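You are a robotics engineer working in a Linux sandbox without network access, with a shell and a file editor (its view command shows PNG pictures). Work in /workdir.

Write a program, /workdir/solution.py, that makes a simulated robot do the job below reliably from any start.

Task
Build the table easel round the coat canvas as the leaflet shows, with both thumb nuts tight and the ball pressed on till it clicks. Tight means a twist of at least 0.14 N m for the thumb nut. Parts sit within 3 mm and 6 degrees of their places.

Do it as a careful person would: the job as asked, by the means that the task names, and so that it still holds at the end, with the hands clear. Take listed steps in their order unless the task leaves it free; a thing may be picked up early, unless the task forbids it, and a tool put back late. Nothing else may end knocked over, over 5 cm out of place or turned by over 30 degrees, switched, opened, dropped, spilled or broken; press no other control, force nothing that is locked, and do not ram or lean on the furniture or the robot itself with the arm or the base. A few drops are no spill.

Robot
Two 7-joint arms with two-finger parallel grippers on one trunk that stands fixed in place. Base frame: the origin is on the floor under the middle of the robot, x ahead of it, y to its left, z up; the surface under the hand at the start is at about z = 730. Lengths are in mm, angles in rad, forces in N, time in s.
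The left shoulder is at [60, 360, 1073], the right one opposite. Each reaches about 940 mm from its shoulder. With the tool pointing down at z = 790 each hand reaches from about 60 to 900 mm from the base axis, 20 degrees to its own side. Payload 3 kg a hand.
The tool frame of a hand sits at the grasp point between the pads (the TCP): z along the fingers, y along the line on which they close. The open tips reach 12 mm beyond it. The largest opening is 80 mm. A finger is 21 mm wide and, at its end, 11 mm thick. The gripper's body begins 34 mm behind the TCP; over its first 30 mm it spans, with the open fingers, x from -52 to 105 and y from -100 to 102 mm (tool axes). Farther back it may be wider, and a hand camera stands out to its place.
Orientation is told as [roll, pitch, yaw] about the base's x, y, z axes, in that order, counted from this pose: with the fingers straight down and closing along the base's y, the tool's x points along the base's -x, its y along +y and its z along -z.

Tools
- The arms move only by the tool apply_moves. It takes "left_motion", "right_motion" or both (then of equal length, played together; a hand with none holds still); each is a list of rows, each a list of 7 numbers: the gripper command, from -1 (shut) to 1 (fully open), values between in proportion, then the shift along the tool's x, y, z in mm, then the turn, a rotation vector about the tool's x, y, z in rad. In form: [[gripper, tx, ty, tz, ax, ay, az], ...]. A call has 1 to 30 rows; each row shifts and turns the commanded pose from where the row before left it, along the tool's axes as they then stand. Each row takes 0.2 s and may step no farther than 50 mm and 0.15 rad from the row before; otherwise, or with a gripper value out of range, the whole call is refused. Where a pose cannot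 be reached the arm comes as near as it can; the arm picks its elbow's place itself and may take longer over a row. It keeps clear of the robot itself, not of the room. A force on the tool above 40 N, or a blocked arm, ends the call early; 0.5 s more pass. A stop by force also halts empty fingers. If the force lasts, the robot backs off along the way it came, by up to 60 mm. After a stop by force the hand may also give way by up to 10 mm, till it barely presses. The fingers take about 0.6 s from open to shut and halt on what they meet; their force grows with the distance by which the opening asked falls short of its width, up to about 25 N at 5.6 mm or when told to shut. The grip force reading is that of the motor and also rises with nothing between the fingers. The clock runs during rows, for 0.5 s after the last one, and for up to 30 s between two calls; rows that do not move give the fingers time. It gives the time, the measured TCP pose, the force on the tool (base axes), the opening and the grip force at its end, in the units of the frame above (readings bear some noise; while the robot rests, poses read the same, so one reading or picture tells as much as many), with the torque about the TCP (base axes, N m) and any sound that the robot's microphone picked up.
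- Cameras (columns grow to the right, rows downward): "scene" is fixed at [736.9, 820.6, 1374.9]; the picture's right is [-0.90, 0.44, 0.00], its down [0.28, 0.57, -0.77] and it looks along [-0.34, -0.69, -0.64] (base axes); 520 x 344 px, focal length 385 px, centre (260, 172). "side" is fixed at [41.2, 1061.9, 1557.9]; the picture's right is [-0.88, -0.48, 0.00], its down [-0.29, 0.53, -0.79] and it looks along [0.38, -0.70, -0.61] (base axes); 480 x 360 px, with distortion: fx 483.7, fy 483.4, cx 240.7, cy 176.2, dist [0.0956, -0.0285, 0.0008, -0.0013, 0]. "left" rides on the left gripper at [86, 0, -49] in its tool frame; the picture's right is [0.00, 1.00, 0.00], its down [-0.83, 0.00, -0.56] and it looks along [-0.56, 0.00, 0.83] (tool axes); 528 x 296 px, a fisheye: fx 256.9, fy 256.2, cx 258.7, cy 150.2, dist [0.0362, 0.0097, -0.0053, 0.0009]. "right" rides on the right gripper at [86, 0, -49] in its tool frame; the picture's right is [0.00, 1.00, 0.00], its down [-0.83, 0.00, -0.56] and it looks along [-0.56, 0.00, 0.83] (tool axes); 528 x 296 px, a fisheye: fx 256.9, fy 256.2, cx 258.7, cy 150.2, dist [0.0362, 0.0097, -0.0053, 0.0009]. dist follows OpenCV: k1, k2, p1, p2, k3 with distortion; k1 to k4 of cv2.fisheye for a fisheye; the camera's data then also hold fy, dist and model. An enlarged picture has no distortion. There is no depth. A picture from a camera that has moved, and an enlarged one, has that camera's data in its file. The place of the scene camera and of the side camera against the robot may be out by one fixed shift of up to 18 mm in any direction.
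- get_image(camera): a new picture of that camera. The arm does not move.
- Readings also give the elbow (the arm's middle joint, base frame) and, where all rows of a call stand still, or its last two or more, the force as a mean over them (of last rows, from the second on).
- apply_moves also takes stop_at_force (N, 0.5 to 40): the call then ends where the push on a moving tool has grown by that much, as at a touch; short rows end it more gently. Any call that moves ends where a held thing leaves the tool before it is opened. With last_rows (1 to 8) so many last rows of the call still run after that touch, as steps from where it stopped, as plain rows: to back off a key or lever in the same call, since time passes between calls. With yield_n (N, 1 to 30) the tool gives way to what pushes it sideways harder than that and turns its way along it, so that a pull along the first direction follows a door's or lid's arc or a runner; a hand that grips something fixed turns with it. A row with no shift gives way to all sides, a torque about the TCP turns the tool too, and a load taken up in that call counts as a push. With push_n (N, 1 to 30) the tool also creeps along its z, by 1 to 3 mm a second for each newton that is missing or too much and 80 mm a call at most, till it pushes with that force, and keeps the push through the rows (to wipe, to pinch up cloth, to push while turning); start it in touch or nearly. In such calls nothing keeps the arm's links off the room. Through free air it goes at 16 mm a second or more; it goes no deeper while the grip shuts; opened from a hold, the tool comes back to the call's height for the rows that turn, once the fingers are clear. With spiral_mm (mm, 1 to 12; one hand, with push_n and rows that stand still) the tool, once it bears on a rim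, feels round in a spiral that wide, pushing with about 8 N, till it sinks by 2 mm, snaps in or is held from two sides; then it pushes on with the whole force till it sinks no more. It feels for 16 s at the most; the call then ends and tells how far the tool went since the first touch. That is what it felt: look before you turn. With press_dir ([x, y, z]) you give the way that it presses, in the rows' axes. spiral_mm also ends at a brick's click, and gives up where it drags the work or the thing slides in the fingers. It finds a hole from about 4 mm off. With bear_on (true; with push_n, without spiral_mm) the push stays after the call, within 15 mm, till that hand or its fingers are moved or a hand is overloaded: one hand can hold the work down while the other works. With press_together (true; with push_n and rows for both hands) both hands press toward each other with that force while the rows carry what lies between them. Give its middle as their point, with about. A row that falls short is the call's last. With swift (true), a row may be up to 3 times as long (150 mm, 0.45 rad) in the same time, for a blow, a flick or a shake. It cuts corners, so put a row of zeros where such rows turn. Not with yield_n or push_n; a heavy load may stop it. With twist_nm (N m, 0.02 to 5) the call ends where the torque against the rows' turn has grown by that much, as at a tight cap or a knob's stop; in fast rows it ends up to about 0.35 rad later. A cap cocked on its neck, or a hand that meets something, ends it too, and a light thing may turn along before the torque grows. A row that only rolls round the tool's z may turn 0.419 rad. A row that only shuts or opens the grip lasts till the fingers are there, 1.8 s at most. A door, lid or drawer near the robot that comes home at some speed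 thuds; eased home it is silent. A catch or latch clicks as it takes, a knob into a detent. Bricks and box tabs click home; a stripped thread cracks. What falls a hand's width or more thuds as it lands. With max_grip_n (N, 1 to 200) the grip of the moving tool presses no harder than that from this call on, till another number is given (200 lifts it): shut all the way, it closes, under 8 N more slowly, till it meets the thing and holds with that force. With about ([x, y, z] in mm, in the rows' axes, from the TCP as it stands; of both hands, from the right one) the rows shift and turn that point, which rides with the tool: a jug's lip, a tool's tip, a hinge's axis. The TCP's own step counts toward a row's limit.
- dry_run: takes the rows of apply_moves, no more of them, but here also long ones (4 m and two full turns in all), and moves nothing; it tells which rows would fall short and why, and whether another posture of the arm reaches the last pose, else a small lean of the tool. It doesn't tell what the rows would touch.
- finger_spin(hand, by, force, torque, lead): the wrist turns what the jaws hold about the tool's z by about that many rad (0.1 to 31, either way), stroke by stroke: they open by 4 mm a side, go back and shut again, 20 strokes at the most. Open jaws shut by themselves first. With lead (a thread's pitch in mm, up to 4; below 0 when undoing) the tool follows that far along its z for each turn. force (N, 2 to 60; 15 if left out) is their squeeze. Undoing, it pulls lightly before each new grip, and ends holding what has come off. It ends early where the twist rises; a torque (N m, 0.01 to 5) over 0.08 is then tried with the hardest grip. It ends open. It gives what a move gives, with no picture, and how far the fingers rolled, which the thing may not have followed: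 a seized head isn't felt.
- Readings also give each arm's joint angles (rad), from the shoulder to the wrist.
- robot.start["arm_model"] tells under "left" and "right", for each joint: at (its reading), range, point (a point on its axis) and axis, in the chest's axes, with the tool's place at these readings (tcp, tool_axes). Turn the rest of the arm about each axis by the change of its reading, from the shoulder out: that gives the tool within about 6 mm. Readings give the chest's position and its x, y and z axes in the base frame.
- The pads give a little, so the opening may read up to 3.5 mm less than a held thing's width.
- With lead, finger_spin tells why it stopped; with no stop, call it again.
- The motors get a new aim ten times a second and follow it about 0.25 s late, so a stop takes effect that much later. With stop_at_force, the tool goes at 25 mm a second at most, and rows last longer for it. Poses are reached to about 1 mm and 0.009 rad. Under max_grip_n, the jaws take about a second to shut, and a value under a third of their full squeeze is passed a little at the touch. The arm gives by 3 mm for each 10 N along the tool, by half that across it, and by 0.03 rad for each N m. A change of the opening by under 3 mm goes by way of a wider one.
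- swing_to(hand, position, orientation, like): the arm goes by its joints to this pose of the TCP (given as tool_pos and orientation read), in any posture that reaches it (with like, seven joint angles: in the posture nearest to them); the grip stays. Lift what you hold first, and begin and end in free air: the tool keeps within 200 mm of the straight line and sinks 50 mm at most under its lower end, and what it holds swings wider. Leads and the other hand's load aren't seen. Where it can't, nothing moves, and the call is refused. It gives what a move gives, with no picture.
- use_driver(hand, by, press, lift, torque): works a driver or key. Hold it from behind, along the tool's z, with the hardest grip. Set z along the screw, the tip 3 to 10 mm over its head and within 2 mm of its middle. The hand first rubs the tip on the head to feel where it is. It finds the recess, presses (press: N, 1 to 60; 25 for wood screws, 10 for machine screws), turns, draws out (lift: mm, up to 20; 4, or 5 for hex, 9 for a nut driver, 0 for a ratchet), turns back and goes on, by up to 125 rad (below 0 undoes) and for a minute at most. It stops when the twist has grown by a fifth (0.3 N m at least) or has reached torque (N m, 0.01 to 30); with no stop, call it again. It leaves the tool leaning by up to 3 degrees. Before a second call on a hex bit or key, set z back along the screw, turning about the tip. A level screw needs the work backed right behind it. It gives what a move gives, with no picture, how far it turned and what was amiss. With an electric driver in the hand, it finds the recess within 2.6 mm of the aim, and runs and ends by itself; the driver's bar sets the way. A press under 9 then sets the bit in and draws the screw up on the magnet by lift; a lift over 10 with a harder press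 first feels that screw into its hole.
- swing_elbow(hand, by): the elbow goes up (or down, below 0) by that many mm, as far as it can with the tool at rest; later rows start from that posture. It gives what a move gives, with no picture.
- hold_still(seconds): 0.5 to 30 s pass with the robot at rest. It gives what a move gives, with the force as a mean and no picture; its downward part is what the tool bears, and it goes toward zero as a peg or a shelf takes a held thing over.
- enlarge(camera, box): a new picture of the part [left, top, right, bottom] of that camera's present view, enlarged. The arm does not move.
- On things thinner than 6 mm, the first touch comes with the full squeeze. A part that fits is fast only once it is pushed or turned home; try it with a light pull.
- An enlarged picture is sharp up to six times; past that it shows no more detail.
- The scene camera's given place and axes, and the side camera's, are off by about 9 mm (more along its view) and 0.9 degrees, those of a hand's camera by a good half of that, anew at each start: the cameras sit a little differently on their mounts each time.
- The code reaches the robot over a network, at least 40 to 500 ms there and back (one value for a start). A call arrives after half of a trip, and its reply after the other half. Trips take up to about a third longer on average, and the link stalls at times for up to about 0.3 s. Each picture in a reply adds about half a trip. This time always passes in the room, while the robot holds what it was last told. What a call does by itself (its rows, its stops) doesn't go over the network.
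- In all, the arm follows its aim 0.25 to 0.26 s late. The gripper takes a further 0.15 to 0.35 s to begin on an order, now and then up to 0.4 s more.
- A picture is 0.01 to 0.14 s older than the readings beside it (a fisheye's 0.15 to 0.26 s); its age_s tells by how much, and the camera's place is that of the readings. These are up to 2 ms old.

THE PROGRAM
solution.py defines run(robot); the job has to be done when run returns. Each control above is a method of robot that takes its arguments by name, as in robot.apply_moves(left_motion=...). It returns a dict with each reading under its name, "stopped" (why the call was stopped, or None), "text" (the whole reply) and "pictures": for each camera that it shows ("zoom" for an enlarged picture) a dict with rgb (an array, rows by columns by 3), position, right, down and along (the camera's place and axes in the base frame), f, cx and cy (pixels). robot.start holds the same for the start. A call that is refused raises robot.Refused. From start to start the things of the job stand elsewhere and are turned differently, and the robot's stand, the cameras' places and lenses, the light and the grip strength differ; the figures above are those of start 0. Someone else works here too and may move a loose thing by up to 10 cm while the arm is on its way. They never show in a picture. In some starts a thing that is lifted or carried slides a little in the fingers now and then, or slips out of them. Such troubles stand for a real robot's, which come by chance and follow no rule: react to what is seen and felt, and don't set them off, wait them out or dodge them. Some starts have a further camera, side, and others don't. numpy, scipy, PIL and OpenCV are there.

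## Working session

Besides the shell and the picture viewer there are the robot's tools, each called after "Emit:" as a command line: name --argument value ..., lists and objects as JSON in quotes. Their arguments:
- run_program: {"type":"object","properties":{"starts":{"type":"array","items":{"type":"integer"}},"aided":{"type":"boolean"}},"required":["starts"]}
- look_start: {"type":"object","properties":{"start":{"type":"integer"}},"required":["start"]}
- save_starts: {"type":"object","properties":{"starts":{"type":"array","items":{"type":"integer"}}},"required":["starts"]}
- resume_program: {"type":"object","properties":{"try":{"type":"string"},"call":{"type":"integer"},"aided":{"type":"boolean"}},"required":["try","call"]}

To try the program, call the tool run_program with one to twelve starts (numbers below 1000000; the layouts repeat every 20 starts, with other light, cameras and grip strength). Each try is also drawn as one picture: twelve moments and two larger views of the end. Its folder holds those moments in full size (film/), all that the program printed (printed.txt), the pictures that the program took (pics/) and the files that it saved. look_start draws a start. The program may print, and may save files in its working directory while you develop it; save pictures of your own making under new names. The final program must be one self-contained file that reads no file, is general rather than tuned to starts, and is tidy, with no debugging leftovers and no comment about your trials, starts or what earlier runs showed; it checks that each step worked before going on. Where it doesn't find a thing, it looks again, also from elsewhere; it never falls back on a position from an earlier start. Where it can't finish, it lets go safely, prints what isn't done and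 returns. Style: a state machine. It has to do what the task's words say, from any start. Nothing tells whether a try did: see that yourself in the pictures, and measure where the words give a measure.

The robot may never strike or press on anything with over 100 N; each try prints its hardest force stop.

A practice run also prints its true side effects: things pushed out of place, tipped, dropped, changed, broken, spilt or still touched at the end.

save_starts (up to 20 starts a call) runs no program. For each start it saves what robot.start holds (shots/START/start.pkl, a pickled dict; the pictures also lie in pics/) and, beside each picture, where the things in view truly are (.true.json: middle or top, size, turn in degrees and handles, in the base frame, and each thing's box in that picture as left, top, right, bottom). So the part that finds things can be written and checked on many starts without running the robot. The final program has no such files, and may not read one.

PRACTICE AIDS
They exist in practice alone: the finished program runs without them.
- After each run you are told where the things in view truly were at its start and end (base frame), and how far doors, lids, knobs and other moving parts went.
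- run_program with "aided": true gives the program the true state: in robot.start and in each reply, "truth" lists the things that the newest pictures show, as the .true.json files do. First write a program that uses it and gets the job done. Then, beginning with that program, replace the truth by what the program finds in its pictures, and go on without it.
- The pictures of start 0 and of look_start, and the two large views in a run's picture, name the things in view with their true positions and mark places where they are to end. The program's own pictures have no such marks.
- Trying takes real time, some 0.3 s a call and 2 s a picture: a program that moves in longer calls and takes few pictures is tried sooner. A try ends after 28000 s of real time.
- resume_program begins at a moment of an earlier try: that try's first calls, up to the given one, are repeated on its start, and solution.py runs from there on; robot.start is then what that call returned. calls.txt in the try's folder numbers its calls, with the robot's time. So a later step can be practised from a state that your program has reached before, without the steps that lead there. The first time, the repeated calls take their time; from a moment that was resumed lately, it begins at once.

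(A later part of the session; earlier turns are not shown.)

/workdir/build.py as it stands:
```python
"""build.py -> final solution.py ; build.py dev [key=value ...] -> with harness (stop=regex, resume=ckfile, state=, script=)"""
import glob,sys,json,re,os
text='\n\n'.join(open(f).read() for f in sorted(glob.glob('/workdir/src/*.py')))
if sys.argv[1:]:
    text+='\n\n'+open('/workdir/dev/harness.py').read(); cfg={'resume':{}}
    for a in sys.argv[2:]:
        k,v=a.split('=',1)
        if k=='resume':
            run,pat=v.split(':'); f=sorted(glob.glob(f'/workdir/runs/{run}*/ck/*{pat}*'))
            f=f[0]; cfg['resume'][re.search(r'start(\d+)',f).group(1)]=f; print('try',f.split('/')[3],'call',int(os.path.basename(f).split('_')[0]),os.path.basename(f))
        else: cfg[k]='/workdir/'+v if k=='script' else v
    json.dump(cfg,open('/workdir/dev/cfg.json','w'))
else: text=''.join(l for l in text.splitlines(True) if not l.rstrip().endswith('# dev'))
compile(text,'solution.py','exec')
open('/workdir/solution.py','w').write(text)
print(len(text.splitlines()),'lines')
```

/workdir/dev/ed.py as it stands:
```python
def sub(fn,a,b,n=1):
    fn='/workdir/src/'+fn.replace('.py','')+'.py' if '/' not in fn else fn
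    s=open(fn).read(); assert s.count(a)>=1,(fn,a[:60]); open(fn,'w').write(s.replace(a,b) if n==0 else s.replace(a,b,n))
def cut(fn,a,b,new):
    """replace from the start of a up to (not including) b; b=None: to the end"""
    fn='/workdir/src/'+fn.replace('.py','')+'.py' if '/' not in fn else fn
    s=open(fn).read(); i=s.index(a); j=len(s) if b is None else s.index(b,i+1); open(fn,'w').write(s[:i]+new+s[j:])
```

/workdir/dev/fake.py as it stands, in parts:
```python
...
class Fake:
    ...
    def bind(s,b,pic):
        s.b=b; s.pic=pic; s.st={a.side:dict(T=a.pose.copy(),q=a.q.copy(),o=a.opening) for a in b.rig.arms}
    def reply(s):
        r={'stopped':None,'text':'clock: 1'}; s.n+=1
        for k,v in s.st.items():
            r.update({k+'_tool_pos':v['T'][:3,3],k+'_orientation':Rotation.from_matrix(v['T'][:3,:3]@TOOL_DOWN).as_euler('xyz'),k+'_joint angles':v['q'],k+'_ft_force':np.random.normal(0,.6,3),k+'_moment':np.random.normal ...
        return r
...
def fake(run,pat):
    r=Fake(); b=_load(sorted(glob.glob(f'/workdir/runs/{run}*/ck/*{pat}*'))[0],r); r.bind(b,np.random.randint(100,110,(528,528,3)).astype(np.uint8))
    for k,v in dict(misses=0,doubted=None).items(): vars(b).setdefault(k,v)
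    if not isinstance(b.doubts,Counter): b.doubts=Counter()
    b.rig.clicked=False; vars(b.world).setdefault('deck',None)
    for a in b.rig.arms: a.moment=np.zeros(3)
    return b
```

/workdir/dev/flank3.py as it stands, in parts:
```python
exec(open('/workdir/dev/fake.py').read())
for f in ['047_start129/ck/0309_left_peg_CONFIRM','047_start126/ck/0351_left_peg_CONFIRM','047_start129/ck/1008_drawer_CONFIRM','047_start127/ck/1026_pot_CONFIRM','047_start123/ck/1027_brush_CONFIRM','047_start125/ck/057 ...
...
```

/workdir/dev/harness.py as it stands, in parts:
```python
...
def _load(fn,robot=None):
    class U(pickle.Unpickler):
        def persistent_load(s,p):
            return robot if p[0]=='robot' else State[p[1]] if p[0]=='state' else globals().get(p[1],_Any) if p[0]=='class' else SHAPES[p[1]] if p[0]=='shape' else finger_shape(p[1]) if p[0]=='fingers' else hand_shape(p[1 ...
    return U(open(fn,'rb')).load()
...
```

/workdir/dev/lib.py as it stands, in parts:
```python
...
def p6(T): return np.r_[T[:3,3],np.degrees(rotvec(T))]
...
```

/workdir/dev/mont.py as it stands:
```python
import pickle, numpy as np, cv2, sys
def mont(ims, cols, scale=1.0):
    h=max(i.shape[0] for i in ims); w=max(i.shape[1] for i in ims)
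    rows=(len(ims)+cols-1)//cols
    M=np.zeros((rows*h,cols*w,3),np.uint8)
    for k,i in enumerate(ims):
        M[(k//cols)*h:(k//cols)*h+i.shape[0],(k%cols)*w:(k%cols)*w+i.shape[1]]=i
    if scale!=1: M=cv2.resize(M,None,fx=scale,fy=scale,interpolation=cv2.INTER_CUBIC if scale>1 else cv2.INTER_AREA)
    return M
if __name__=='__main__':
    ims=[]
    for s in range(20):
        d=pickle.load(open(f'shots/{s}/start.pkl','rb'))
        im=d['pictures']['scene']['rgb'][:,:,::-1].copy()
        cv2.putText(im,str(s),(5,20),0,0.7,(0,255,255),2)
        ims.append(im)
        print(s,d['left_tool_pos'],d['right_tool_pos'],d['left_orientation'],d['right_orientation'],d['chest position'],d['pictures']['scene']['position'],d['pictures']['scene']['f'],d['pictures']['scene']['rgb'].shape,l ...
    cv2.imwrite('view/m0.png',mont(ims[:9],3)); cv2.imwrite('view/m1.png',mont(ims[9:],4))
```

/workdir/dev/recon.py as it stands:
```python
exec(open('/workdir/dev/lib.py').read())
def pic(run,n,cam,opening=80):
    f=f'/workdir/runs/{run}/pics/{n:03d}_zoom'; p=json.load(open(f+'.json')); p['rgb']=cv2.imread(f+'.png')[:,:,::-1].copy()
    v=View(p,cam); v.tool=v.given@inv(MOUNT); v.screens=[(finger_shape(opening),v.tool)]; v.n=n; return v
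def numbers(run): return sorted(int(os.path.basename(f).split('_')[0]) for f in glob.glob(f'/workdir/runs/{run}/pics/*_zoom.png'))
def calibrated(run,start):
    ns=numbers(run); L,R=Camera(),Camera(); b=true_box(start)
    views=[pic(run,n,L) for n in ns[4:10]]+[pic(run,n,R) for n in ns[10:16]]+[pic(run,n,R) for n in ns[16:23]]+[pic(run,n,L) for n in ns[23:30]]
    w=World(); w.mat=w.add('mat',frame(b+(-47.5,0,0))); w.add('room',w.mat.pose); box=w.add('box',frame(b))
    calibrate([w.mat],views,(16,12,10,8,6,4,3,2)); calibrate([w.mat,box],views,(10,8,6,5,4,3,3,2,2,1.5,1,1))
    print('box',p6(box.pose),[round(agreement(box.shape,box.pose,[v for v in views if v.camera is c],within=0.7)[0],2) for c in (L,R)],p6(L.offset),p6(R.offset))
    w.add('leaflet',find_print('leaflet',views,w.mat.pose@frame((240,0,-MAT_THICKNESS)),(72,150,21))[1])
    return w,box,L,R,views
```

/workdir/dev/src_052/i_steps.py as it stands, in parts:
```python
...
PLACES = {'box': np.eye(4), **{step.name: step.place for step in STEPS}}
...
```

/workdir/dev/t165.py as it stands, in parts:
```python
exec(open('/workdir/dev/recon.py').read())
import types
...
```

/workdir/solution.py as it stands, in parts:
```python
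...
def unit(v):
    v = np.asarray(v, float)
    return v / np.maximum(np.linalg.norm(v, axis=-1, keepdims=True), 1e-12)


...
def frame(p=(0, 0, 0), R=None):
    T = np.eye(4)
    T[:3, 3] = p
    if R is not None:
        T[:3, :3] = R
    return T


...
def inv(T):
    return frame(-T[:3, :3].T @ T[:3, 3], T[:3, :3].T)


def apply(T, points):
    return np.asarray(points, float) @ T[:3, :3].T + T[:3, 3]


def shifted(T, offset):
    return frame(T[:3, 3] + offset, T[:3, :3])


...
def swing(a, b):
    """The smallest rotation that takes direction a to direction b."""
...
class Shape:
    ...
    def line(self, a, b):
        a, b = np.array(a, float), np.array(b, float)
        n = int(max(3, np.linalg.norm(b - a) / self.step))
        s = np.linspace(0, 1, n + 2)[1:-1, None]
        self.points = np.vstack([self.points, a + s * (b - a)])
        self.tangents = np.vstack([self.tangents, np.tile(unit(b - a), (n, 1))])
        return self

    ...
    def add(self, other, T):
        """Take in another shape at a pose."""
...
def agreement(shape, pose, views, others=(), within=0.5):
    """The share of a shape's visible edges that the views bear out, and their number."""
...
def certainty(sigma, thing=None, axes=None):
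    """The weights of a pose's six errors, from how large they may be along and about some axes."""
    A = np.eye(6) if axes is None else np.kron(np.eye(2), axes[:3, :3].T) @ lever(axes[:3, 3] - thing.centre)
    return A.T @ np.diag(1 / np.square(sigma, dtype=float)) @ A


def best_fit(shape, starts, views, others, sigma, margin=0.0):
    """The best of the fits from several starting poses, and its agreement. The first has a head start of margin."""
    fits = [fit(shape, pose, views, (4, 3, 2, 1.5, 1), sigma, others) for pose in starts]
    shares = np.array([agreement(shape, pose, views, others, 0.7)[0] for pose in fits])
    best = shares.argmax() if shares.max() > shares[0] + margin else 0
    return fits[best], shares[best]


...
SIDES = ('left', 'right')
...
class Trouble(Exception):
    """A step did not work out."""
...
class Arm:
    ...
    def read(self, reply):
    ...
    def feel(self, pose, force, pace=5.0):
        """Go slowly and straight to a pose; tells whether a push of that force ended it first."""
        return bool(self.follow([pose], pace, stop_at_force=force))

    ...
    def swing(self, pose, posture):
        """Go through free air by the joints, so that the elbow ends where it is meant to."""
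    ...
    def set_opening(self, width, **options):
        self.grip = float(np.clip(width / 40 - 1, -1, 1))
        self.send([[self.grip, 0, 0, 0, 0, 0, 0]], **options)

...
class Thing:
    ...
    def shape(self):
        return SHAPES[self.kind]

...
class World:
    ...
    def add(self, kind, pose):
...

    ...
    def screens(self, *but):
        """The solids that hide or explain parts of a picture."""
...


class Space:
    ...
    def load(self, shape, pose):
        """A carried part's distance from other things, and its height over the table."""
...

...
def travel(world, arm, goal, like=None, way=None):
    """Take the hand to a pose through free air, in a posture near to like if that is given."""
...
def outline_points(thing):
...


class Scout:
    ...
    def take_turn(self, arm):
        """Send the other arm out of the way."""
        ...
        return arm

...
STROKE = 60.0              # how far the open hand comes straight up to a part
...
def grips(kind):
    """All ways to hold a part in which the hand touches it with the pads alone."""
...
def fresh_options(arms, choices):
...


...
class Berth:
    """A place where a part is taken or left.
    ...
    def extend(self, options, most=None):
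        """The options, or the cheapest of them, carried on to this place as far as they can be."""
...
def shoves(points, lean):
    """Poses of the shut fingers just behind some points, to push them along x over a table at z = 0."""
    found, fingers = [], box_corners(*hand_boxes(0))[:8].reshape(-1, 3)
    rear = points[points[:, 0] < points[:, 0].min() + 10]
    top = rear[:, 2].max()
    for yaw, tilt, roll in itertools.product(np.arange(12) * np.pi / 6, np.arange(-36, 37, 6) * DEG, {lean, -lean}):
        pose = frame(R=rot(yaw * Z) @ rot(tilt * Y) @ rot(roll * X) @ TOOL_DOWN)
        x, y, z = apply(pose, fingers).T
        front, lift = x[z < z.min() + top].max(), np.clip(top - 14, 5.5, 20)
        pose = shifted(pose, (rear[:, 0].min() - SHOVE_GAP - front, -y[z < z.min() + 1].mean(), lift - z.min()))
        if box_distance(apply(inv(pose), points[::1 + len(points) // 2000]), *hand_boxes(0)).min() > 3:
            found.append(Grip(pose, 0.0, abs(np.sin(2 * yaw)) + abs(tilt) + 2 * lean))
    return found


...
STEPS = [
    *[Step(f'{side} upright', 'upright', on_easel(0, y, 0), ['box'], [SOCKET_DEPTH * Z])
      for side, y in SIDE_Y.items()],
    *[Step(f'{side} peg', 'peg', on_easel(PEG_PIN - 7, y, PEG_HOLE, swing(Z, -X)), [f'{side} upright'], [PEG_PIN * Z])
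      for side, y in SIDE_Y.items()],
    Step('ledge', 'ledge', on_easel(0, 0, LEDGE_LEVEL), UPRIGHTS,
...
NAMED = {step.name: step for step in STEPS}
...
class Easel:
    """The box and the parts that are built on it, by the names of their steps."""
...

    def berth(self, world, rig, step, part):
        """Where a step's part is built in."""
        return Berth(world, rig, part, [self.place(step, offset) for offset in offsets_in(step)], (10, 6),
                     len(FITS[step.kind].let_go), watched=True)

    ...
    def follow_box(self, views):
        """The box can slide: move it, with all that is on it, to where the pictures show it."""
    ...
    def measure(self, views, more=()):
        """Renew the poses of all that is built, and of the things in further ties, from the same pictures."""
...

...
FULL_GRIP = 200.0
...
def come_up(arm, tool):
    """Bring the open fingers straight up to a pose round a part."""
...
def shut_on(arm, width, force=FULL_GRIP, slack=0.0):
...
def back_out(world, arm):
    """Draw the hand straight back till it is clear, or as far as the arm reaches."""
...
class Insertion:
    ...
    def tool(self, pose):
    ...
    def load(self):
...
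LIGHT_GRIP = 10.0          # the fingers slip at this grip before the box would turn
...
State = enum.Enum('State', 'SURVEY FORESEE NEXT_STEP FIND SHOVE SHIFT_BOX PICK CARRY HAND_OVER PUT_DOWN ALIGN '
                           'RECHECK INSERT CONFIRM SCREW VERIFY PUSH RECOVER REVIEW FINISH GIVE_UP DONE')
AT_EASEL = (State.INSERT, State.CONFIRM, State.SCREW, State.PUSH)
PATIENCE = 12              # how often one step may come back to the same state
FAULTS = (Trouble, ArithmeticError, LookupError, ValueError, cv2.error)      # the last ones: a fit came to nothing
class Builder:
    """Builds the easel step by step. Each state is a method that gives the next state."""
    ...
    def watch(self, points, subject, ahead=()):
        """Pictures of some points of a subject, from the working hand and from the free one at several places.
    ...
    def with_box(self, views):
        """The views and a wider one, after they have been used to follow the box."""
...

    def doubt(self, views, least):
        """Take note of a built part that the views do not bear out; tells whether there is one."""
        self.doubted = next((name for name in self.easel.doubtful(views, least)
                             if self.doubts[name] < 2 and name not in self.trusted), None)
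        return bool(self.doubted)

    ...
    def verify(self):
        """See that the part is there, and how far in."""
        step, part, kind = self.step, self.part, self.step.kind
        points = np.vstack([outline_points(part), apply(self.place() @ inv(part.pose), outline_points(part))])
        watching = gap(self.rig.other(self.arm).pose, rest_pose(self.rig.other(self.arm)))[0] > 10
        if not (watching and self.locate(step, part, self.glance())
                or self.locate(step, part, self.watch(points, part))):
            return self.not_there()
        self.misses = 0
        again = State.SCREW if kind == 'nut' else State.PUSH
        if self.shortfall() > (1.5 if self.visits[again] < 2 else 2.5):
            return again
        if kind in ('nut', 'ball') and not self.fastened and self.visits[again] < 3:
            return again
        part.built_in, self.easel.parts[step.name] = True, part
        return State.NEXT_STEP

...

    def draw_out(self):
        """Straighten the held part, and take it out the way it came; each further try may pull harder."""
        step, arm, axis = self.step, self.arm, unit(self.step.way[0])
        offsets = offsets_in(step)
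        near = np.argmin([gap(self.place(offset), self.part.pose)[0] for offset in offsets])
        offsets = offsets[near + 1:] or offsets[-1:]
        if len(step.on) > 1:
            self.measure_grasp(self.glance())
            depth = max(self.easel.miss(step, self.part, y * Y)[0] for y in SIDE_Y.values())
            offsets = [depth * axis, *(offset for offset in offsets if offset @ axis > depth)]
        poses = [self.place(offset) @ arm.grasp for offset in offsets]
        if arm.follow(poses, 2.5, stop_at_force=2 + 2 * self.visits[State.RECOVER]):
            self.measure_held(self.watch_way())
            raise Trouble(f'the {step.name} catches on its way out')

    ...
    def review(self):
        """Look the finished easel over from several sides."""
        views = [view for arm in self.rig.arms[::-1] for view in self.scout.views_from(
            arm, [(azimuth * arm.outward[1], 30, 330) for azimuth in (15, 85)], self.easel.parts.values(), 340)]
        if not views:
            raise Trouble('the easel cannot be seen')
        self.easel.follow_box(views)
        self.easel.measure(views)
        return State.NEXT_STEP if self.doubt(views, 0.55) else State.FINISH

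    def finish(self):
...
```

```bash
cd /workdir; python3 - <<'E'
exec(open('/workdir/dev/ed.py').read())
sub('h_grips','''    rear = points[points[:, 0] < points[:, 0].min() + 10]
''','''    lane = points[np.abs(points[:, 1]) < 12]
    rear = lane[lane[:, 0] < lane[:, 0].min() + 10]
''')
sub('i_steps','''    def berth(self, world, rig, step, part):
''','''    def stray(self, ball):
        """How far the play of the mast in its socket has taken the ball off the easel's line."""
        place = self.box.pose @ NAMED['ball'].place
        return place[:3, :2] @ (apply(inv(place), ball.centre) - ball.shape.centre)[:2]

    def tip_mast(self, ball, shift):
        """Take note that the mast has tipped about its foot, by that much at the ball."""
        foot = self.parts['mast'].pose[:3, 3]
        motion = frame(foot, swing(unit(ball.centre - foot), unit(ball.centre + shift - foot))) @ frame(-foot)
        for part in (self.parts['mast'], self.parts['clamp'], ball):
            part.pose = motion @ part.pose

    def berth(self, world, rig, step, part):
''')
sub('k_builder',"SCREW VERIFY PUSH RECOVER","SCREW VERIFY PUSH STRAIGHTEN RECOVER")
sub('k_builder',"State.SCREW, State.PUSH)\n","State.SCREW, State.PUSH, State.STRAIGHTEN)\nIN_LINE = 1.7              # how far the ball may stand off the easel's line\n")
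sub('k_builder','''            return again
        part.built_in, self.easel''','''            return again
        if kind == 'ball' and np.linalg.norm(self.easel.stray(part)) > IN_LINE and self.visits[State.STRAIGHTEN] < 2:
            return State.STRAIGHTEN
        part.built_in, self.easel''')
sub('k_builder','''    def draw_out(self):
''','''    def straighten(self):
        """Take the ball between the fingers, bring the loose mast into line, and see where it has come to stand."""
        ball, shift = self.part, -self.easel.stray(self.part)
        berth = Berth(self.world, self.rig, ball, [ball.pose, shifted(ball.pose, shift)], (16, 11))
        options = berth.extend(fresh_options(self.rig.arms, grips('ball')))
        if not options:
            raise Trouble('the fingers cannot get at the ball')
        option = self.option = options[0]
        arm = self.arm = self.scout.take_turn(option.arm)
        arm.set_opening(option.opening)
        travel(self.world, arm, option.tool @ frame(-STROKE * Z), option.posture)
        come_up(arm, option.tool)
        shut_on(arm, option.grip.width, LIGHT_GRIP)
        arm.feel(shifted(arm.aim, shift), 5, pace=1.0)
        arm.set_opening(option.opening)
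        back_out(self.world, arm)
        arm.set_opening(60, max_grip_n=FULL_GRIP)
        self.follow_ball(shift, self.with_box(self.watch(outline_points(ball), ball)))
        return State.VERIFY

    def draw_out(self):
''')
sub('k_builder','''    def doubt(self, views, least):
''','''    def follow_ball(self, shift, views):
        """See how much of a shift the ball has made, and the mast with it."""
        ball = self.part
        starts = [shifted(ball.pose, share * shift) for share in (1, 0.65, 0.3, 0, 1.35)]
        play = certainty((1.5, 1.5, 0.7, 0.03, 0.03, 0.1), ball, ball.pose)
        pose = best_fit(ball.shape, starts, views, self.world.screens(ball), play, 0.02)[0]
        self.easel.tip_mast(ball, apply(pose, ball.shape.centre) - ball.centre)

    def doubt(self, views, least):
''')
sub('k_builder','''        return State.NEXT_STEP if self.doubt(views, 0.55) else State.FINISH
''','''        astray = np.linalg.norm(self.easel.stray(self.easel.parts['ball'])) > IN_LINE + 0.5
        if not self.doubt(views, 0.55) and astray and not self.doubts['ball']:
            self.doubted = 'ball'
        return State.NEXT_STEP if self.doubted else State.FINISH
''')
E
python3 build.py; awk 'length>120' solution.py; sed -n '/^def get_clear/,/^$/p;/^def best_fit/,/^$/p;/^def certainty/,/^$/p;/^def swing(/,/^$/p' solution.py; sed -n '/    def ties/,/    def carries_others/p' solution.py; cat dev/lib.py | head -20
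cat > dev/t162.py <<'E'
exec(open('/workdir/dev/recon.py').read())
src=open('/workdir/dev/fake.py').read().split('\n',1)[1]; exec(src)
import sys
note=lambda *a:None
n=int(sys.argv[1]); run=f'052_start{n}'
w,box,L,R,views=calibrated(run,n%20)
r=Fake(); r.start=pickle.load(open(f'/workdir/shots/{n%20}/start.pkl','rb')); b=Builder(r); b.world=w; b.scout.world=w; e=b.easel=Easel(w,box)
r.bind(b,np.random.randint(100,110,(528,528,3)).astype(np.uint8))
for st in STEPS:
    t=w.add(st.kind,box.pose@st.place); t.built_in=True; e.parts[st.name]=t
ns=numbers(run)[-4:]; vs=[pic(run,k,c,o) for k,c,o in zip(ns,(R,R,L,L),(26,26,60,60))]
ball=b.part=e.parts['ball']; b.step=NAMED['ball']; b.arm=b.rig.arms[0]
e.follow_box(vs)
b.follow_ball(np.array([5.,0,-0.7]),vs); print(n,'stray after follow',e.stray(ball).round(1))
e.measure(vs); print('after measure',e.stray(ball).round(1),agreement(ball.shape,ball.pose,vs,w.screens(ball),0.7))
for v in r.st.values(): v['o']=24
am=r.apply_moves
def moves(**k):
    rep=am(**k)
    for s in SIDES:
        if k.get(s+'_motion') and k[s+'_motion'][-1][0]==-1: r.st[s]['o']=23; rep=r.reply()
    return rep
r.apply_moves=moves
t=time.time(); print(b.straighten(), r.n,'calls',round(time.time()-t,1),'s; option',b.option.arm.side,round(b.option.cost,1),b.option.opening,'z',b.option.tool[:3,2].round(2),'y',b.option.tool[:3,1].round(2),(b.option.tool[:3,3]-ball.centre).round(1),e.stray(ball).round(1))
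E
(timeout 100 python3 dev/t162.py 162 > /tmp/a.txt 2>&1 & timeout 100 python3 dev/t162.py 156 > /tmp/b.txt 2>&1; wait); tail -8 /tmp/a.txt /tmp/b.txt 2>/dev/null || (tail -n 8 /tmp/a.txt; tail -n 8 /tmp/b.txt)
```

```text
3521 lines
def swing(a, b):
    """The smallest rotation that takes direction a to direction b."""
    a, b = unit(a), unit(b)
    axis = np.cross(a, b)
    if np.linalg.norm(axis) < 1e-9:
        axis = np.cross(a, X if abs(a[0]) < 0.9 else Y)
    return rot(unit(axis) * np.arccos(np.clip(a @ b, -1, 1)))

def certainty(sigma, thing=None, axes=None):
    """The weights of a pose's six errors, from how large they may be along and about some axes."""
    A = np.eye(6) if axes is None else np.kron(np.eye(2), axes[:3, :3].T) @ lever(axes[:3, 3] - thing.centre)
    return A.T @ np.diag(1 / np.square(sigma, dtype=float)) @ A

def best_fit(shape, starts, views, others, sigma, margin=0.0):
    """The best of the fits from several starting poses, and its agreement. The first has a head start of margin."""
    fits = [fit(shape, pose, views, (4, 3, 2, 1.5, 1), sigma, others) for pose in starts]
    shares = np.array([agreement(shape, pose, views, others, 0.7)[0] for pose in fits])
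    best = shares.argmax() if shares.max() > shares[0] + margin else 0
    return fits[best], shares[best]

def get_clear(world, arm):
    """Open an idle hand that has shut on something, and take it away from what it is close to."""
    if arm.grip == -1 and arm.opening > 2:
        arm.set_opening(arm.opening + 10)
    space = Space(world, arm)
    if min(space.hand(arm.pose, arm.opening), space.height(arm.pose, arm.opening) - 15) < 12:
        back_out(world, arm)

    def ties(self, step, part, slack=0.0):
        """What binds a part to those that carry it, if it may be short of its place by about slack."""
        play = FITS[step.kind].play + np.r_[slack * np.abs(unit(step.way[0])), 0, 0, 0]
        short = self.miss(step, part)[0] * unit(step.way[0]) * (slack > 0)
        joints = [y * Y for y in SIDE_Y.values()] if len(step.on) > 1 else [0 * Y]
        return [Tie(part, self.parts[name], inv(PLACES[name]) @ step.place @ frame(short),
                    certainty(play, part, part.pose @ frame(joint))) for name, joint in zip(step.on, joints)]

    def move_to(self, pose):
        self.lost, change = False, pose @ inv(self.box.pose)
        for part in self.parts.values():
            part.pose = change @ part.pose

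    def follow_box(self, views):
        """The box can slide: move it, with all that is on it, to where the pictures show it."""
        box, others = self.box, self.world.screens(self.box)
        starts = [shifted(box.pose, offset) for offset in (0 * X, 6 * X, -6 * X, 6 * Y, -6 * Y)]
        pose, share = best_fit(box.shape, starts, views, others, (4, 4, 0.05, 1e-4, 1e-4, 0.03), 0.08)
        count = agreement(box.shape, pose, views, others)[1]
        if count > 80 and share > 0.45 and (np.array(gap(pose, box.pose)) > (2.0, 0.015)).any():
            self.move_to(pose)
        if count > 200 and share < 0.35:
            self.lost = True
            raise Trouble('the box is no longer where it was')

    def measure(self, views, more=()):
        """Renew the poses of all that is built, and of the things in further ties, from the same pictures."""
        ties = [Tie(self.box, None, self.box.pose, certainty((1, 1, 0.05, 1e-4, 1e-4, 0.008))), *more]
        tied = [None, *(tie.thing for tie in more)]
        ties += [tie for step in STEPS if self.parts.get(step.name) not in tied
                 for tie in self.ties(step, self.parts[step.name])]
        adjust(ties, views, (4, 3, 2, 1.5, 1, 0.7), self.world.standing())

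    def doubtful(self, views, least):
        """The names of the built parts of whose edges the views bear out less than that share."""
        seen = {name: agreement(part.shape, part.pose, views, self.world.screens(part), 0.7)
                for name, part in self.parts.items() if part is not self.box}
        return [name for name, (share, count) in seen.items() if count >= 40 and share < least]

    def carries_others(self, name):
import glob,pickle,sys,time
sys.path.insert(0,'/workdir/dev')
from mont import mont
for _f in sorted(glob.glob('/workdir/src/*.py')): exec(compile(open(_f).read(),_f,'exec'))
np.set_printoptions(precision=2,suppress=True,linewidth=160)
def overlay(view,things,up=1,col=(0,0,255),flip=True,others=(),label=None):
    im=view.rgb[:,:,::-1].copy()
    if up!=1: im=cv2.resize(im,None,fx=up,fy=up,interpolation=cv2.INTER_CUBIC)
    for sh,T in things:
        p,px,n=visible_edges(sh,T,view,others)
        for q in px: cv2.circle(im,tuple(int(round(((v+0.5)*up-0.5)*16)) for v in q),14,col,-1,cv2.LINE_AA,4)
    if flip: im=im[::-1,::-1].copy()
    if label: cv2.putText(im,label,(5,20),0,0.6,(0,255,255),2)
    return im
def p6(T): return np.r_[T[:3,3],np.degrees(rotvec(T))]
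def edge_report(sh,T,views,reach=1.2):
    """per straight edge: 3D offset of the real edge from the model's"""
    acc={}
    for v in views:
        p,px,n=visible_edges(sh,T,v)
box [687.45 -20.21 737.97   0.    -0.     0.07] [np.float64(0.9), np.float64(0.89)] [-2.82 -0.59  7.98  0.12 -0.15 -0.35] [ 5.56 -4.21  2.91  0.21  0.84 -0.24]
162 stray after follow [ 5.6  0.4 -0.8]
after measure [ 5.7  0.5 -0.8] (np.float64(0.7989888208589052), 158)
State.VERIFY 17 calls 5.8 s; option left 0.8 39.8 z [ 0.12 -0.17 -0.98] y [ 0.48  0.87 -0.09] [5.8 1.8 3.3] [-0.6 -0.5  0.1]
    self.follow_ball(shift, self.with_box(self.watch(outline_points(ball), ball)))
                            ~~~~~~~~~~~~~^^^^^^^^^^^^^^^^^^^^^^^^^^^^^^^^^^^^^^^^
  File "/workdir/src/k_builder.py", line 99, in with_box
    self.easel.follow_box(views)
    ~~~~~~~~~~~~~~~~~~~~~^^^^^^^
  File "/workdir/src/i_steps.py", line 155, in follow_box
    raise Trouble('the box is no longer where it was')
Trouble: the box is no longer where it was
```

```bash
cd /workdir; head -n 3 /tmp/b.txt; f=$(grep -l "is built" runs/04[4-9]*/printed.txt | xargs wc -l | sort -n | tail -2 | head -1 | awk '{print $2}'); echo $f; grep -n -i -E "mast|clamp|ball|final" $f | cut -c1-260 | tail -32; grep -n "note(" src/k_builder.py src/i_steps.py | cut -c1-230; sed -n '/^def make_canvas/,/^$/p' solution.py
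```

```text
box [636.82  30.21 737.94   0.     0.     0.07] [np.float64(0.89), np.float64(0.88)] [-7.11 -0.91  0.15 -0.28 -0.11  0.09] [ 4.44 -2.18  8.55  0.08 -0.15  0.3 ]
156 stray after follow [ 2.5  0.2 -0.4]
after measure [ 2.4 -0.  -0.3] (np.float64(0.8388728872907179), 166)
runs/048_start144/printed.txt
src/k_builder.py:41:                note('TROUBLE', trouble if isinstance(trouble, Trouble) else traceback.format_exc())  # dev
src/k_builder.py:113:        note('in hand', p6(inv(arm.pose) @ pose @ arm.grasp), share)  # dev
src/k_builder.py:121:        note('joint', p6(inv(arm.pose) @ part.pose @ arm.grasp), 'supports', [p6(inv(self.easel.box.pose @ PLACES[name]) @ self.easel.parts[name].pose) for name in self.step.on])  # dev
src/k_builder.py:138:        note('locate', p6(inv(self.easel.place(step)) @ part.pose), share, count)  # dev
src/k_builder.py:151:        note('confirm', p6(inv(self.place()) @ self.part.pose), 'slid', p6(inv(arm.pose) @ self.part.pose @ arm.grasp))  # dev
src/k_builder.py:174:        note('world', p6(self.world.mat.pose), p6(self.scout.box.pose), self.scout.missing(), [p6(a.camera.offset) for a in self.rig.arms])  # dev
src/k_builder.py:181:        note('errands', [(t.kind, t.centre) for t in self.errands])  # dev
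src/k_builder.py:224:            note('hindrance', route.cost, thing and thing.kind)  # dev
src/k_builder.py:239:            note('shove', route.cost, self.option.before.cost, self.option.arm.side, self.option.before.tool[:3, 3], self.option.tool[:3, 3], self.option.tool[:3, 2])  # dev
src/k_builder.py:242:        note('part', p6(self.part.pose), 'plan', route.by, self.option.arm.side, self.option.cost, route.option.cost, 'grip', p6(self.option.grip.pose), 'z', self.option.tool[:3, 2], self.option.opening)  # de
src/k_builder.py:275:        note('last look', p6(inv(part.pose) @ pose), share, count)  # dev
src/k_builder.py:298:            note('drop', p6(self.option.tool))  # dev
src/k_builder.py:301:        note('route', route.by, route.option.cost, 'z', route.option.tool[:3, 2], 'x', route.option.tool[:3, 0], route.option.opening, route.option.stop)  # dev
src/k_builder.py:339:        note('put', p6(inv(put.tool) @ arm.pose))  # dev
src/k_builder.py:376:        note('clicked', self.rig.clicked)  # dev
src/k_builder.py:392:        note('stroke plan', self.option.arm.side, self.option.cost, len(stroke), stroke[0][:3, 2], stroke[-1][:3, 2], self.option.posture)  # dev
src/k_builder.py:450:        note('reach', arm.side, option.cost, p6(hold), option.tool[:3, 2])  # dev
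src/k_builder.py:458:        note('pushed', p6(inv(easel.place(step)) @ arm.pose @ inv(hold)), arm.force, self.fastened)  # dev
src/k_builder.py:541:        note('final', *[f'{step.name}: {p6(inv(self.easel.place(step)) @ self.easel.parts[step.name].pose)}' for step in STEPS])  # dev
src/i_steps.py:150:        note('box', p6(inv(box.pose) @ pose), share, count)  # dev
src/i_steps.py:164:        note('easel', p6(self.box.pose), [p6(inv(v.given @ v.camera.offset) @ v.pose)[:3] for v in views])  # dev
src/i_steps.py:170:        note('shares', ' '.join(f'{name[:7]}:{share:.2f}/{count}' for name, (share, count) in seen.items() if count > 20 and share < 0.7))  # dev
def make_canvas():
    return Shape(5.0).block((-8, 8), (-50, 50), (0, 150)).done()
```

```bash
cd /workdir; fs=$(grep -l "final " runs/04[0-9]*/printed.txt runs/03[5-9]*/printed.txt 2>/dev/null); echo $fs | wc -w; for f in $(echo $fs | tr ' ' '\n' | grep "/04" | tail -9); do echo "== $f"; python3 - $f <<'E'
import sys,re
L=open(sys.argv[1]).read().split('\n')
idx=[i for i,l in enumerate(L) if 'joint' in l and 'supports' in l]
# last joints: ..., mast, canvas, clamp, ball, drawer, pot, brush
for l in L:
    if 'joint' in l and 'supports' in l: last=l
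J=[L[i] for i in idx if L[i].count('[')<=4 or True][-7:]
for l in J:
    s=l.split('supports')[1]
    if not re.fullmatch(r'[\s\[\]\(\)a-z,\-0\.]*',s): print('  sup',s.strip()[:90])
print('  click',[l.split()[-1] for l in L if 'clicked' in l][-5:],'pushed',sum('pushed' in l for l in L[idx[-4]:idx[-3]]))
f=[l for l in L if 'final ' in l][-1]
print('  ',re.findall(r'(?:mast|clamp|ball|canvas): \[[^\]]*\]',f))
E
done 2>&1 | cut -c1-250
```

```text
0
```

```bash
cd /workdir; ls runs/046* runs/044* runs/042* -d | head -30; d=$(ls -d runs/051*); ls $d; grep -rl "supports" runs --include=*.txt --include=*.log 2>/dev/null | sort | tail -25; grep -n "def note" -A8 build.py src/*.py dev/*.py | head -20
```

```text
runs/042_start112
runs/044_start112
runs/046_start112
calls.txt
ck
film
film.png
log.txt
pics
printed.txt
replies.txt
snap
solution.py
runs/041_start111/log.txt
runs/041_start112/log.txt
runs/041_start113/log.txt
runs/041_start114/log.txt
runs/041_start116/log.txt
runs/041_start117/log.txt
runs/041_start118/log.txt
runs/041_start119/log.txt
runs/041_start120/log.txt
runs/041_start121/log.txt
runs/041_start122/log.txt
runs/042_start112/log.txt
runs/046_start112/log.txt
runs/047_start123/log.txt
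runs/047_start124/log.txt
runs/047_start125/log.txt
runs/047_start126/log.txt
runs/047_start127/log.txt
runs/047_start128/log.txt
runs/047_start129/log.txt
runs/047_start130/log.txt
runs/047_start131/log.txt
runs/047_start132/log.txt
runs/047_start133/log.txt
runs/051_start146/log.txt
dev/harness.py:5:def note(*a):
dev/harness.py-6-    _D.troubles=getattr(_D,'troubles',0)+(a[0]=='TROUBLE')
dev/harness.py-7-    a=[tuple(round(float(y),2) for y in x) if isinstance(x,tuple) and all(isinstance(y,(int,float,np.number)) for y in x) else round(float(x),2) if isinstance(x,(float,np.floating)) else x for x in a]
dev/harness.py-8-    with open('log.txt','a') as f: print(f'[{_D.n} {_D.clock:.0f}s]',*a,file=f)
dev/harness.py-9-def snap(tag,views,things,others=()):
dev/harness.py-10-    ims=[]
dev/harness.py-11-    for view in views:
dev/harness.py-12-        im=view.rgb[:,:,::-1].copy()
dev/harness.py-13-        for sh,T in things:
--
dev/lib.py:75:def note(*a): print(*a)
dev/lib.py-76-def snap(*a,**k): pass
dev/lib.py-77-def ck(run,pat): return _load(sorted(glob.glob(f'/workdir/runs/{run}*/ck/*{pat}*'))[0])
dev/lib.py-78-def snapped(run,pat): return _load(sorted(glob.glob(f'/workdir/runs/{run}*/snap/*{pat}*.pkl'))[0])
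dev/lib.py-79-def sub_fit(sh,T,views,sel,reach=1.5,radial=None,others=()):
dev/lib.py-80-    """3D shift (+ radius change) of the selected edge points"""
dev/lib.py-81-    d=np.zeros(4)
dev/lib.py-82-    for reach in (2.0,1.2,0.8,0.6):
dev/lib.py-83-        J=[];r=[];w=[]
--
```

```bash
cd /workdir; for f in runs/047_start1*/log.txt; do python3 - $f <<'E'
import sys,re
L=open(sys.argv[1]).read().split('\n')
fin=[l for l in L if '] final ' in l]
if not fin: sys.exit()
idx=[i for i,l in enumerate(L) if 'joint' in l and 'supports' in l]
num=lambda s:[float(x) for x in re.findall(r'-?\d+\.?\d*',s)]
out=[]
for i in idx[-8:]:
    v=num(L[i].split('supports')[1])
    if len(v)>=6 and any(v[3:5]): out.append(f'x{v[0]:.1f}/{v[4]:.1f}deg')
print(sys.argv[1][9:17],'supports',out,'click',[l.split()[-1][0] for l in L if 'clicked' in l][-4],'pushes',sum('pushed' in l for l in L[idx[-4]:idx[-3]]),
      'final',{k:(num(v)[0],num(v)[2],num(v)[4]) for k,v in re.findall(r'(rail|mast|clamp|canvas): (\[[^\]]*\])',fin[-1])})
E
done 2>&1 | cut -c1-330; grep -n -E "ball|clamp" runs/047_start125/log.txt | cut -c1-120 | tail -5; awk '/NEXT_STEP/{n++} n>=11 && n<=12' runs/047_start125/log.txt | grep -v -E "easel|box|shares" | cut -c1-200 | head -70
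```

```text
start123 supports ['x0.1/-0.1deg', 'x0.7/-0.2deg', 'x0.3/-1.6deg', 'x0.4/2.9deg', 'x0.8/0.4deg'] click T pushes 0 final {'rail': (0.23, -0.17, 0.43), 'mast': (0.05, -0.28, 0.86), 'canvas': (0.03, -0.06, 0.62), 'clamp': (-0.09, 0.04, -0.91)}
start124 supports ['x0.1/0.1deg', 'x-0.1/1.4deg', 'x0.4/-2.3deg', 'x0.4/3.0deg', 'x0.7/0.1deg'] click T pushes 0 final {'rail': (-0.05, -0.19, 0.5), 'mast': (-0.05, -0.34, 1.55), 'canvas': (0.43, -0.06, 0.09), 'clamp': (-0.12, -1.24, 2.6)}
start125 supports ['x0.1/0.1deg', 'x0.4/0.0deg', 'x0.3/-2.0deg', 'x0.3/2.7deg', 'x0.3/-0.6deg'] click T pushes 0 final {'rail': (-0.14, -0.17, 0.43), 'mast': (-0.04, -0.2, 1.58), 'canvas': (-0.24, -0.04, 0.57), 'clamp': (-0.3, -1.29, 2.99)}
start126 supports ['x0.1/0.1deg', 'x0.5/0.2deg', 'x0.4/-2.1deg', 'x0.6/2.6deg', 'x0.3/0.4deg'] click T pushes 0 final {'rail': (0.13, -0.21, 0.74), 'mast': (-0.22, -0.3, 2.21), 'canvas': (0.5, 0.1, 0.1), 'clamp': (-0.21, -1.3, 2.76)}
start127 supports ['x-0.0/-0.3deg', 'x0.5/0.1deg', 'x0.5/-2.3deg', 'x0.1/3.0deg', 'x0.6/0.2deg'] click T pushes 0 final {'rail': (-0.17, -0.17, 0.27), 'mast': (-0.15, -0.21, 2.77), 'canvas': (0.17, 0.04, 0.43), 'clamp': (-0.05, -1.41, 2.38)}
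start128 supports ['x0.1/0.1deg', 'x0.8/-0.1deg', 'x0.3/-2.2deg', 'x0.9/1.3deg', 'x0.6/-0.2deg'] click T pushes 0 final {'rail': (0.17, -0.16, 0.17), 'mast': (-0.0, -0.25, 1.84), 'canvas': (0.22, -0.15, 0.39), 'clamp': (-0.04, -0.92, 1.87)}
start129 supports ['x0.1/0.0deg', 'x0.8/-0.1deg', 'x0.3/-1.8deg', 'x0.5/2.9deg', 'x0.4/-0.3deg'] click T pushes 0 final {'rail': (0.09, -0.23, 0.06), 'mast': (0.03, -0.31, 1.44), 'canvas': (0.4, 0.13, 0.35), 'clamp': (-0.24, -0.19, -0.13)}
start130 supports ['x0.2/-0.1deg', 'x0.7/-0.3deg', 'x0.5/-1.9deg', 'x0.5/1.7deg', 'x0.7/-0.4deg'] click T pushes 0 final {'rail': (-0.07, -0.21, 0.26), 'mast': (0.14, -0.28, 0.38), 'canvas': (0.33, -0.25, 0.13), 'clamp': (-0.14, 0.11, -0.76)}
start131 supports ['x-0.0/0.2deg', 'x0.8/0.8deg', 'x0.5/-2.2deg', 'x1.1/1.5deg', 'x1.0/1.1deg'] click T pushes 0 final {'rail': (0.06, -0.28, 0.17), 'mast': (0.02, -0.29, 1.17), 'canvas': (0.02, -0.14, 0.55), 'clamp': (-0.03, 0.01, -1.11)}
start132 supports ['x0.2/-0.0deg', 'x0.6/-0.4deg', 'x0.3/-2.1deg', 'x0.7/1.5deg', 'x0.8/-1.3deg'] click T pushes 0 final {'rail': (0.05, -0.13, 0.34), 'mast': (0.21, -0.16, 0.74), 'canvas': (0.63, -0.09, 0.27), 'clamp': (-0.1, 0.08, -0.75)}
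start133 supports ['x0.1/-0.1deg', 'x0.7/0.3deg', 'x0.3/-1.9deg', 'x0.0/2.9deg', 'x0.5/-0.6deg'] click T pushes 0 final {'rail': (0.2, -0.17, 0.39), 'mast': (0.21, -0.26, 0.27), 'canvas': (0.05, -0.17, 0.71), 'clamp': (-0.26, 0.06, -0.48)}
440:[959 1768s] == ball INSERT cpu 291 real 2233 mem 337
444:[962 1783s] == ball CONFIRM cpu 291 real 2247 mem 337
450:[968 1791s] == ball VERIFY cpu 293 real 2262 mem 337
454:[972 1792s] == ball NEXT_STEP cpu 294 real 2267 mem 337
561:[1172 2158s] final right upright: [ 0.03  0.04 -0.12 -0.14  0.2  -0.16] left upright: [ 0.06  0.05 -0.14  0.03  0.12
[873 1629s] == canvas NEXT_STEP cpu 267 real 2077 mem 337
[873 1629s] == clamp FIND cpu 267 real 2077 mem 337
[883 1647s] lay flat clamp 0.26 -0.34 (0.96, 0.96)
[883 1647s] part [447.42  32.11 738.71 -11.38   1.67 162.94] plan direct left 0.84 1.22 grip [-13.     0.    16.94   0.   170.     0.  ] z [-0.03  0.01 -1.  ] 60
[883 1647s] == clamp PICK cpu 271 real 2091 mem 337
[888 1658s] last look [-0.13 -0.04 -0.11  0.01 -0.01 -0.01] 0.95 213
[891 1664s] closed 43.0 44 [ 0.2   0.13  0.09 -0.16 -0.16 -0.  ] [-0.9 -0.1 -0.1]
[892 1666s] == clamp CARRY cpu 271 real 2104 mem 337
[892 1666s] route direct 0.43 z [-0.02 -0.01 -1.  ] x [-1.   -0.02  0.02] 54 0
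[896 1675s] == clamp ALIGN cpu 272 real 2115 mem 337
[909 1694s] in hand [-0.03  0.02 -0.53  0.42 -0.    0.01] 0.92
[910 1694s] joint [-0.18  0.04 -0.07  0.03  0.08 -0.  ] supports [array([ 0.28,  0.56, -0.8 , -0.06,  2.73,  0.9 ])]
[910 1694s] == clamp INSERT cpu 277 real 2144 mem 337
[914 1702s]   dip -0.07 (np.float64(24.760868149214048), array([-0.5 , -0.27,  0.  ])) aside [0. 0. 0.] load [ 0.1  -0.1   0.   -0.01  0.01  0.03] sag [-0.09  0.09 -0.23  0.02 -0.12  0.09]
[915 1703s]   entered 0 (np.float64(23.36626366082419), array([-0.34, -0.67,  0.  ])) -0.9
[916 1705s]   fed (np.float64(3.7202446783308005), array([-0.28, -0.57,  0.  ])) aside [-0.24 -0.47  0.  ] F [ 0.03  1.1  -0.1 ] M [-0.03 -0.03  0.  ]
[917 1708s]   bound (np.float64(0.13642045252322532), array([ 0.08, -0.8 ,  0.  ])) aside [-0.24 -0.47  0.  ] F [ 0.03 -0.1   0.51] M [0.01 0.04 0.  ]
[917 1708s] clicked False
[917 1708s] == clamp CONFIRM cpu 277 real 2157 mem 337
[921 1709s] locate [ 0.18 -0.23  0.46 -0.24  0.61 -0.07] 0.92 334
[921 1709s] confirm [ 0.18 -0.23  0.46 -0.24  0.61 -0.07] slid [ 0.31  0.23 -0.29 -0.08  0.2  -0.39]
[922 1712s] released [ 0.9  0.7 -1. ] 54.2
[923 1714s] == clamp VERIFY cpu 279 real 2169 mem 337
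[927 1715s] locate [ 0.12 -0.27 -0.01 -0.68  1.24  0.03] 0.92 419
[927 1715s] == clamp NEXT_STEP cpu 280 real 2173 mem 337
[927 1715s] == ball FIND cpu 280 real 2173 mem 337
[934 1726s] hole 0.0 [ 0.  0. -1.]
[934 1726s] lay flat ball 2.57 0.12 (0.94, 0.94)
[934 1726s] part [ 500.77 -153.3   737.53    0.      0.     -2.96] plan direct left 0.44 0.53 grip [  0.    0.   16.3   0.  180.    0. ] z [-0.  0. -1.] 39.8
[934 1726s] == ball PICK cpu 284 real 2184 mem 337
[942 1742s] last look [ 0.15 -0.1   0.22 -0.02  0.02 -0.02] 0.91 73
[945 1748s] closed 22.2 23.8 [ 0.3   0.09 -0.85 -0.02 -0.16 -0.  ] [-0.2  0.1  0. ]
[946 1750s] == ball CARRY cpu 285 real 2198 mem 337
[946 1750s] route direct 0.03 z [-0.12  0.   -0.99] x [ 0.24  0.97 -0.03] 33.8 0
[947 1753s] == ball ALIGN cpu 285 real 2201 mem 337
[958 1768s] hole 0.01 [-0.95 -0.28 -0.13]
[958 1768s] hole 0.01 [-0.95 -0.28 -0.13]
[958 1768s] hole 0.0 [ 0.  0. -1.]
[958 1768s] hole 0.25 [-0.01 -0.5   0.87]
[958 1768s] hole 0.0 [ 0.  0. -1.]
[958 1768s] in hand [-0.38  0.01  0.12 -0.01  0.31  0.04] 0.91
[959 1768s] joint [ 0.22  0.05 -0.17 -0.2  -0.05 -0.01] supports [array([ 0.35,  0.12, -0.68,  0.14, -0.55,  0.95])]
[959 1768s] == ball INSERT cpu 291 real 2233 mem 337
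[961 1777s]   entered 0 (np.float64(6.764266818056058), array([-0.55, -0.  ,  0.  ])) 0.4
[962 1783s]   pressed (np.float64(-1.4699326566499167), array([ 1.48, -0.46,  0.  ])) [ 0.66  0.74 22.07]
[962 1783s] clicked True
[962 1783s] == ball CONFIRM cpu 291 real 2247 mem 337
[966 1785s] locate [ 0.04  0.02 -0.75 -0.12  0.18  0.31] 0.91 88
[966 1785s] confirm [ 0.04  0.02 -0.75 -0.12  0.18  0.31] slid [ 0.49  0.02 -1.16  1.8  -0.52  1.4 ]
[967 1788s] released [0.2 0.4 0.3] 34.1
[968 1791s] == ball VERIFY cpu 293 real 2262 mem 337
[972 1792s] locate [ 0.01  0.07 -0.39 -0.31  0.08 -0.2 ] 0.92 136
```

```bash
cd /workdir; ls runs/047_start125/ck | tail -14; cat > dev/tlean.py <<'E'
exec(open('/workdir/dev/lib.py').read())
import os
for n in range(123,134):
    fs=sorted(glob.glob(f'/workdir/runs/047_start{n}/ck/*'),key=os.path.getmtime); row=[]
    for f in fs:
        nm=os.path.basename(f)
        if any(k in nm for k in ('ball_INSERT','ball_VERIFY','drawer_FIND','pot_FIND','brush_FIND','REVIEW','FINISH')):
            try: b=_load(f)
            except Exception as ex: row.append('err'); continue
            e=b.easel; d=lambda k:p6(inv(e.box.pose@PLACES[k])@e.parts[k].pose)
            row.append(f"{nm.split('.')[0][5:17]}:{d('mast')[4]:.1f}/c{d('clamp')[2]:.1f},{d('clamp')[4]:.1f}")
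    print(n,*row)
E
timeout 60 python3 dev/tlean.py 2>&1 | cut -c1-260; grep -h "pressed" runs/047_start1*/log.txt | awk 'NR%3==0' | cut -c1-130
```

```text
1092_pot_CONFIRM.pkl
1098_pot_VERIFY.pkl
1102_brush_FIND.pkl
1102_pot_NEXT_STEP.pkl
1111_brush_PICK.pkl
1123_brush_CARRY.pkl
1127_brush_ALIGN.pkl
1140_brush_INSERT.pkl
1142_brush_CONFIRM.pkl
1148_brush_VERIFY.pkl
1152_-_REVIEW.pkl
1152_brush_NEXT_STEP.pkl
1172_-_FINISH.pkl
1173_-_DONE.pkl
123 ball_INSERT:0.4/c-0.6,0.7 ball_VERIFY:0.6/c-0.6,0.7 drawer_FIND:0.9/c-0.5,0.0 pot_FIND:0.4/c0.0,0.4 brush_FIND:0.3/c-0.0,0.3 -_REVIEW:0.3/c-0.0,0.3 -_FINISH:1.4/c-0.5,0.5
124 ball_INSERT:0.1/c-0.8,0.2 ball_VERIFY:-0.7/c-0.5,-0.2 drawer_FIND:0.7/c-0.7,0.9 pot_FIND:0.0/c0.1,0.0 brush_FIND:-0.1/c-0.0,-0.1 -_REVIEW:0.3/c0.0,0.3 -_FINISH:2.2/c-1.9,4.8
125 ball_INSERT:-0.6/c-0.4,-0.0 ball_VERIFY:0.3/c-0.5,0.3 drawer_FIND:0.9/c-1.1,3.1 pot_FIND:0.5/c-0.0,0.5 brush_FIND:-0.3/c-0.0,-0.3 -_REVIEW:-0.4/c0.0,-0.4 -_FINISH:2.2/c-1.8,5.2
126 ball_INSERT:0.4/c-0.4,0.5 ball_VERIFY:0.8/c-0.4,0.7 drawer_FIND:1.2/c-0.2,0.5 drawer_FIND:1.2/c-0.2,0.5 drawer_FIND:1.2/c-0.2,0.5 pot_FIND:0.1/c-0.0,0.1 brush_FIND:0.1/c0.0,0.1 -_REVIEW:0.6/c-0.0,0.6 -_FINISH:3.4/c-2.0,6.2
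127 ball_INSERT:0.2/c-0.8,0.5 ball_VERIFY:0.8/c-0.4,-0.1 drawer_FIND:1.4/c-1.3,3.2 pot_FIND:0.2/c0.0,0.2 brush_FIND:-0.2/c-0.0,-0.2 -_REVIEW:0.4/c-0.0,0.4 -_FINISH:3.2/c-2.0,5.6
128 ball_INSERT:-0.2/c-0.6,0.6 ball_VERIFY:0.5/c-0.4,0.7 drawer_FIND:1.0/c-0.4,1.0 pot_FIND:0.2/c0.1,0.2 brush_FIND:-0.0/c-0.1,-0.0 -_REVIEW:0.4/c0.0,0.4 -_FINISH:2.2/c-1.5,4.1
129 ball_INSERT:-0.3/c-0.4,0.4 ball_VERIFY:0.5/c-0.4,0.1 drawer_FIND:0.7/c-0.3,0.2 pot_FIND:-0.0/c-0.1,-0.0 brush_FIND:-0.2/c-0.0,-0.2 -_REVIEW:0.2/c-0.0,0.2 -_FINISH:1.7/c-0.9,1.6
130 ball_INSERT:-0.4/c-0.5,0.1 ball_VERIFY:0.0/c-0.3,-0.4 drawer_FIND:0.5/c-0.3,-0.3 drawer_FIND:0.5/c-0.3,-0.3 drawer_FIND:0.5/c-0.3,-0.3 pot_FIND:0.2/c0.0,0.2 brush_FIND:0.2/c-0.0,0.2 -_REVIEW:0.3/c-0.0,0.3 -_FINISH:0.9/c-0.5,0.1
131 ball_INSERT:1.1/c-0.6,0.8 ball_VERIFY:0.8/c-0.5,1.1 drawer_FIND:1.1/c-0.4,0.9 pot_FIND:-0.0/c0.1,-0.0 brush_FIND:-0.1/c-0.0,-0.1 -_REVIEW:0.3/c-0.0,0.3 -_FINISH:1.6/c-0.7,0.5
132 ball_INSERT:-1.3/c-0.8,0.3 ball_VERIFY:0.1/c-0.7,-0.3 drawer_FIND:0.6/c-0.5,-0.4 pot_FIND:0.3/c0.0,0.3 brush_FIND:1.5/c-0.1,1.0 -_REVIEW:0.3/c0.0,0.3 -_FINISH:1.2/c-0.3,0.5
133 ball_INSERT:-0.6/c-0.7,0.7 ball_VERIFY:-0.5/c-0.2,0.0 drawer_FIND:0.0/c-0.3,0.3 pot_FIND:0.1/c0.0,0.1 brush_FIND:-0.1/c-0.0,-0.1 -_REVIEW:0.7/c-0.1,0.9 -_FINISH:0.8/c-0.5,0.3
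[857 1615s]   pressed (np.float64(-0.9373412723045931), array([0.87, 0.46, 0.  ])) [ 0.41  1.5  22.08]
[890 1935s]   pressed (np.float64(-0.5406372326649489), array([-2.4 , -1.16,  0.  ])) [ 0.55  2.22 16.23]
[962 1783s]   pressed (np.float64(-1.4699326566499167), array([ 1.48, -0.46,  0.  ])) [ 0.66  0.74 22.07]
[977 1883s]   pressed (np.float64(-4.4454281866703695), array([1.25, 0.82, 0.  ])) [ 0.06  1.04 15.46]
[906 1964s]   pressed (np.float64(-0.8149350949454401), array([0.43, 0.11, 0.  ])) [ 0.39  0.09 21.07]
[992 2141s]   pressed (np.float64(-1.3848679933332733), array([1.07, 0.35, 0.  ])) [ 0.94 -1.11 20.21]
[958 1879s]   pressed (np.float64(-3.2746493693621233), array([ 1.05, -0.26,  0.  ])) [ 0.38  1.33 18.82]
[1008 2060s]   pressed (np.float64(-0.9601881041417073), array([1.06, 0.07, 0.  ])) [ 0.23 -0.29 22.43]
[1008 2013s]   pressed (np.float64(-2.8239731532039514), array([ 0.51, -0.55,  0.  ])) [ 0.01  1.53 18.53]
[937 1826s]   pressed (np.float64(-0.8401746178230951), array([2.15, 0.56, 0.  ])) [ 2.43  2.51 24.91]
[900 1783s]   pressed (np.float64(-5.931452697349414), array([0.42, 0.06, 0.  ])) [-0.19  0.12 14.6 ]
```

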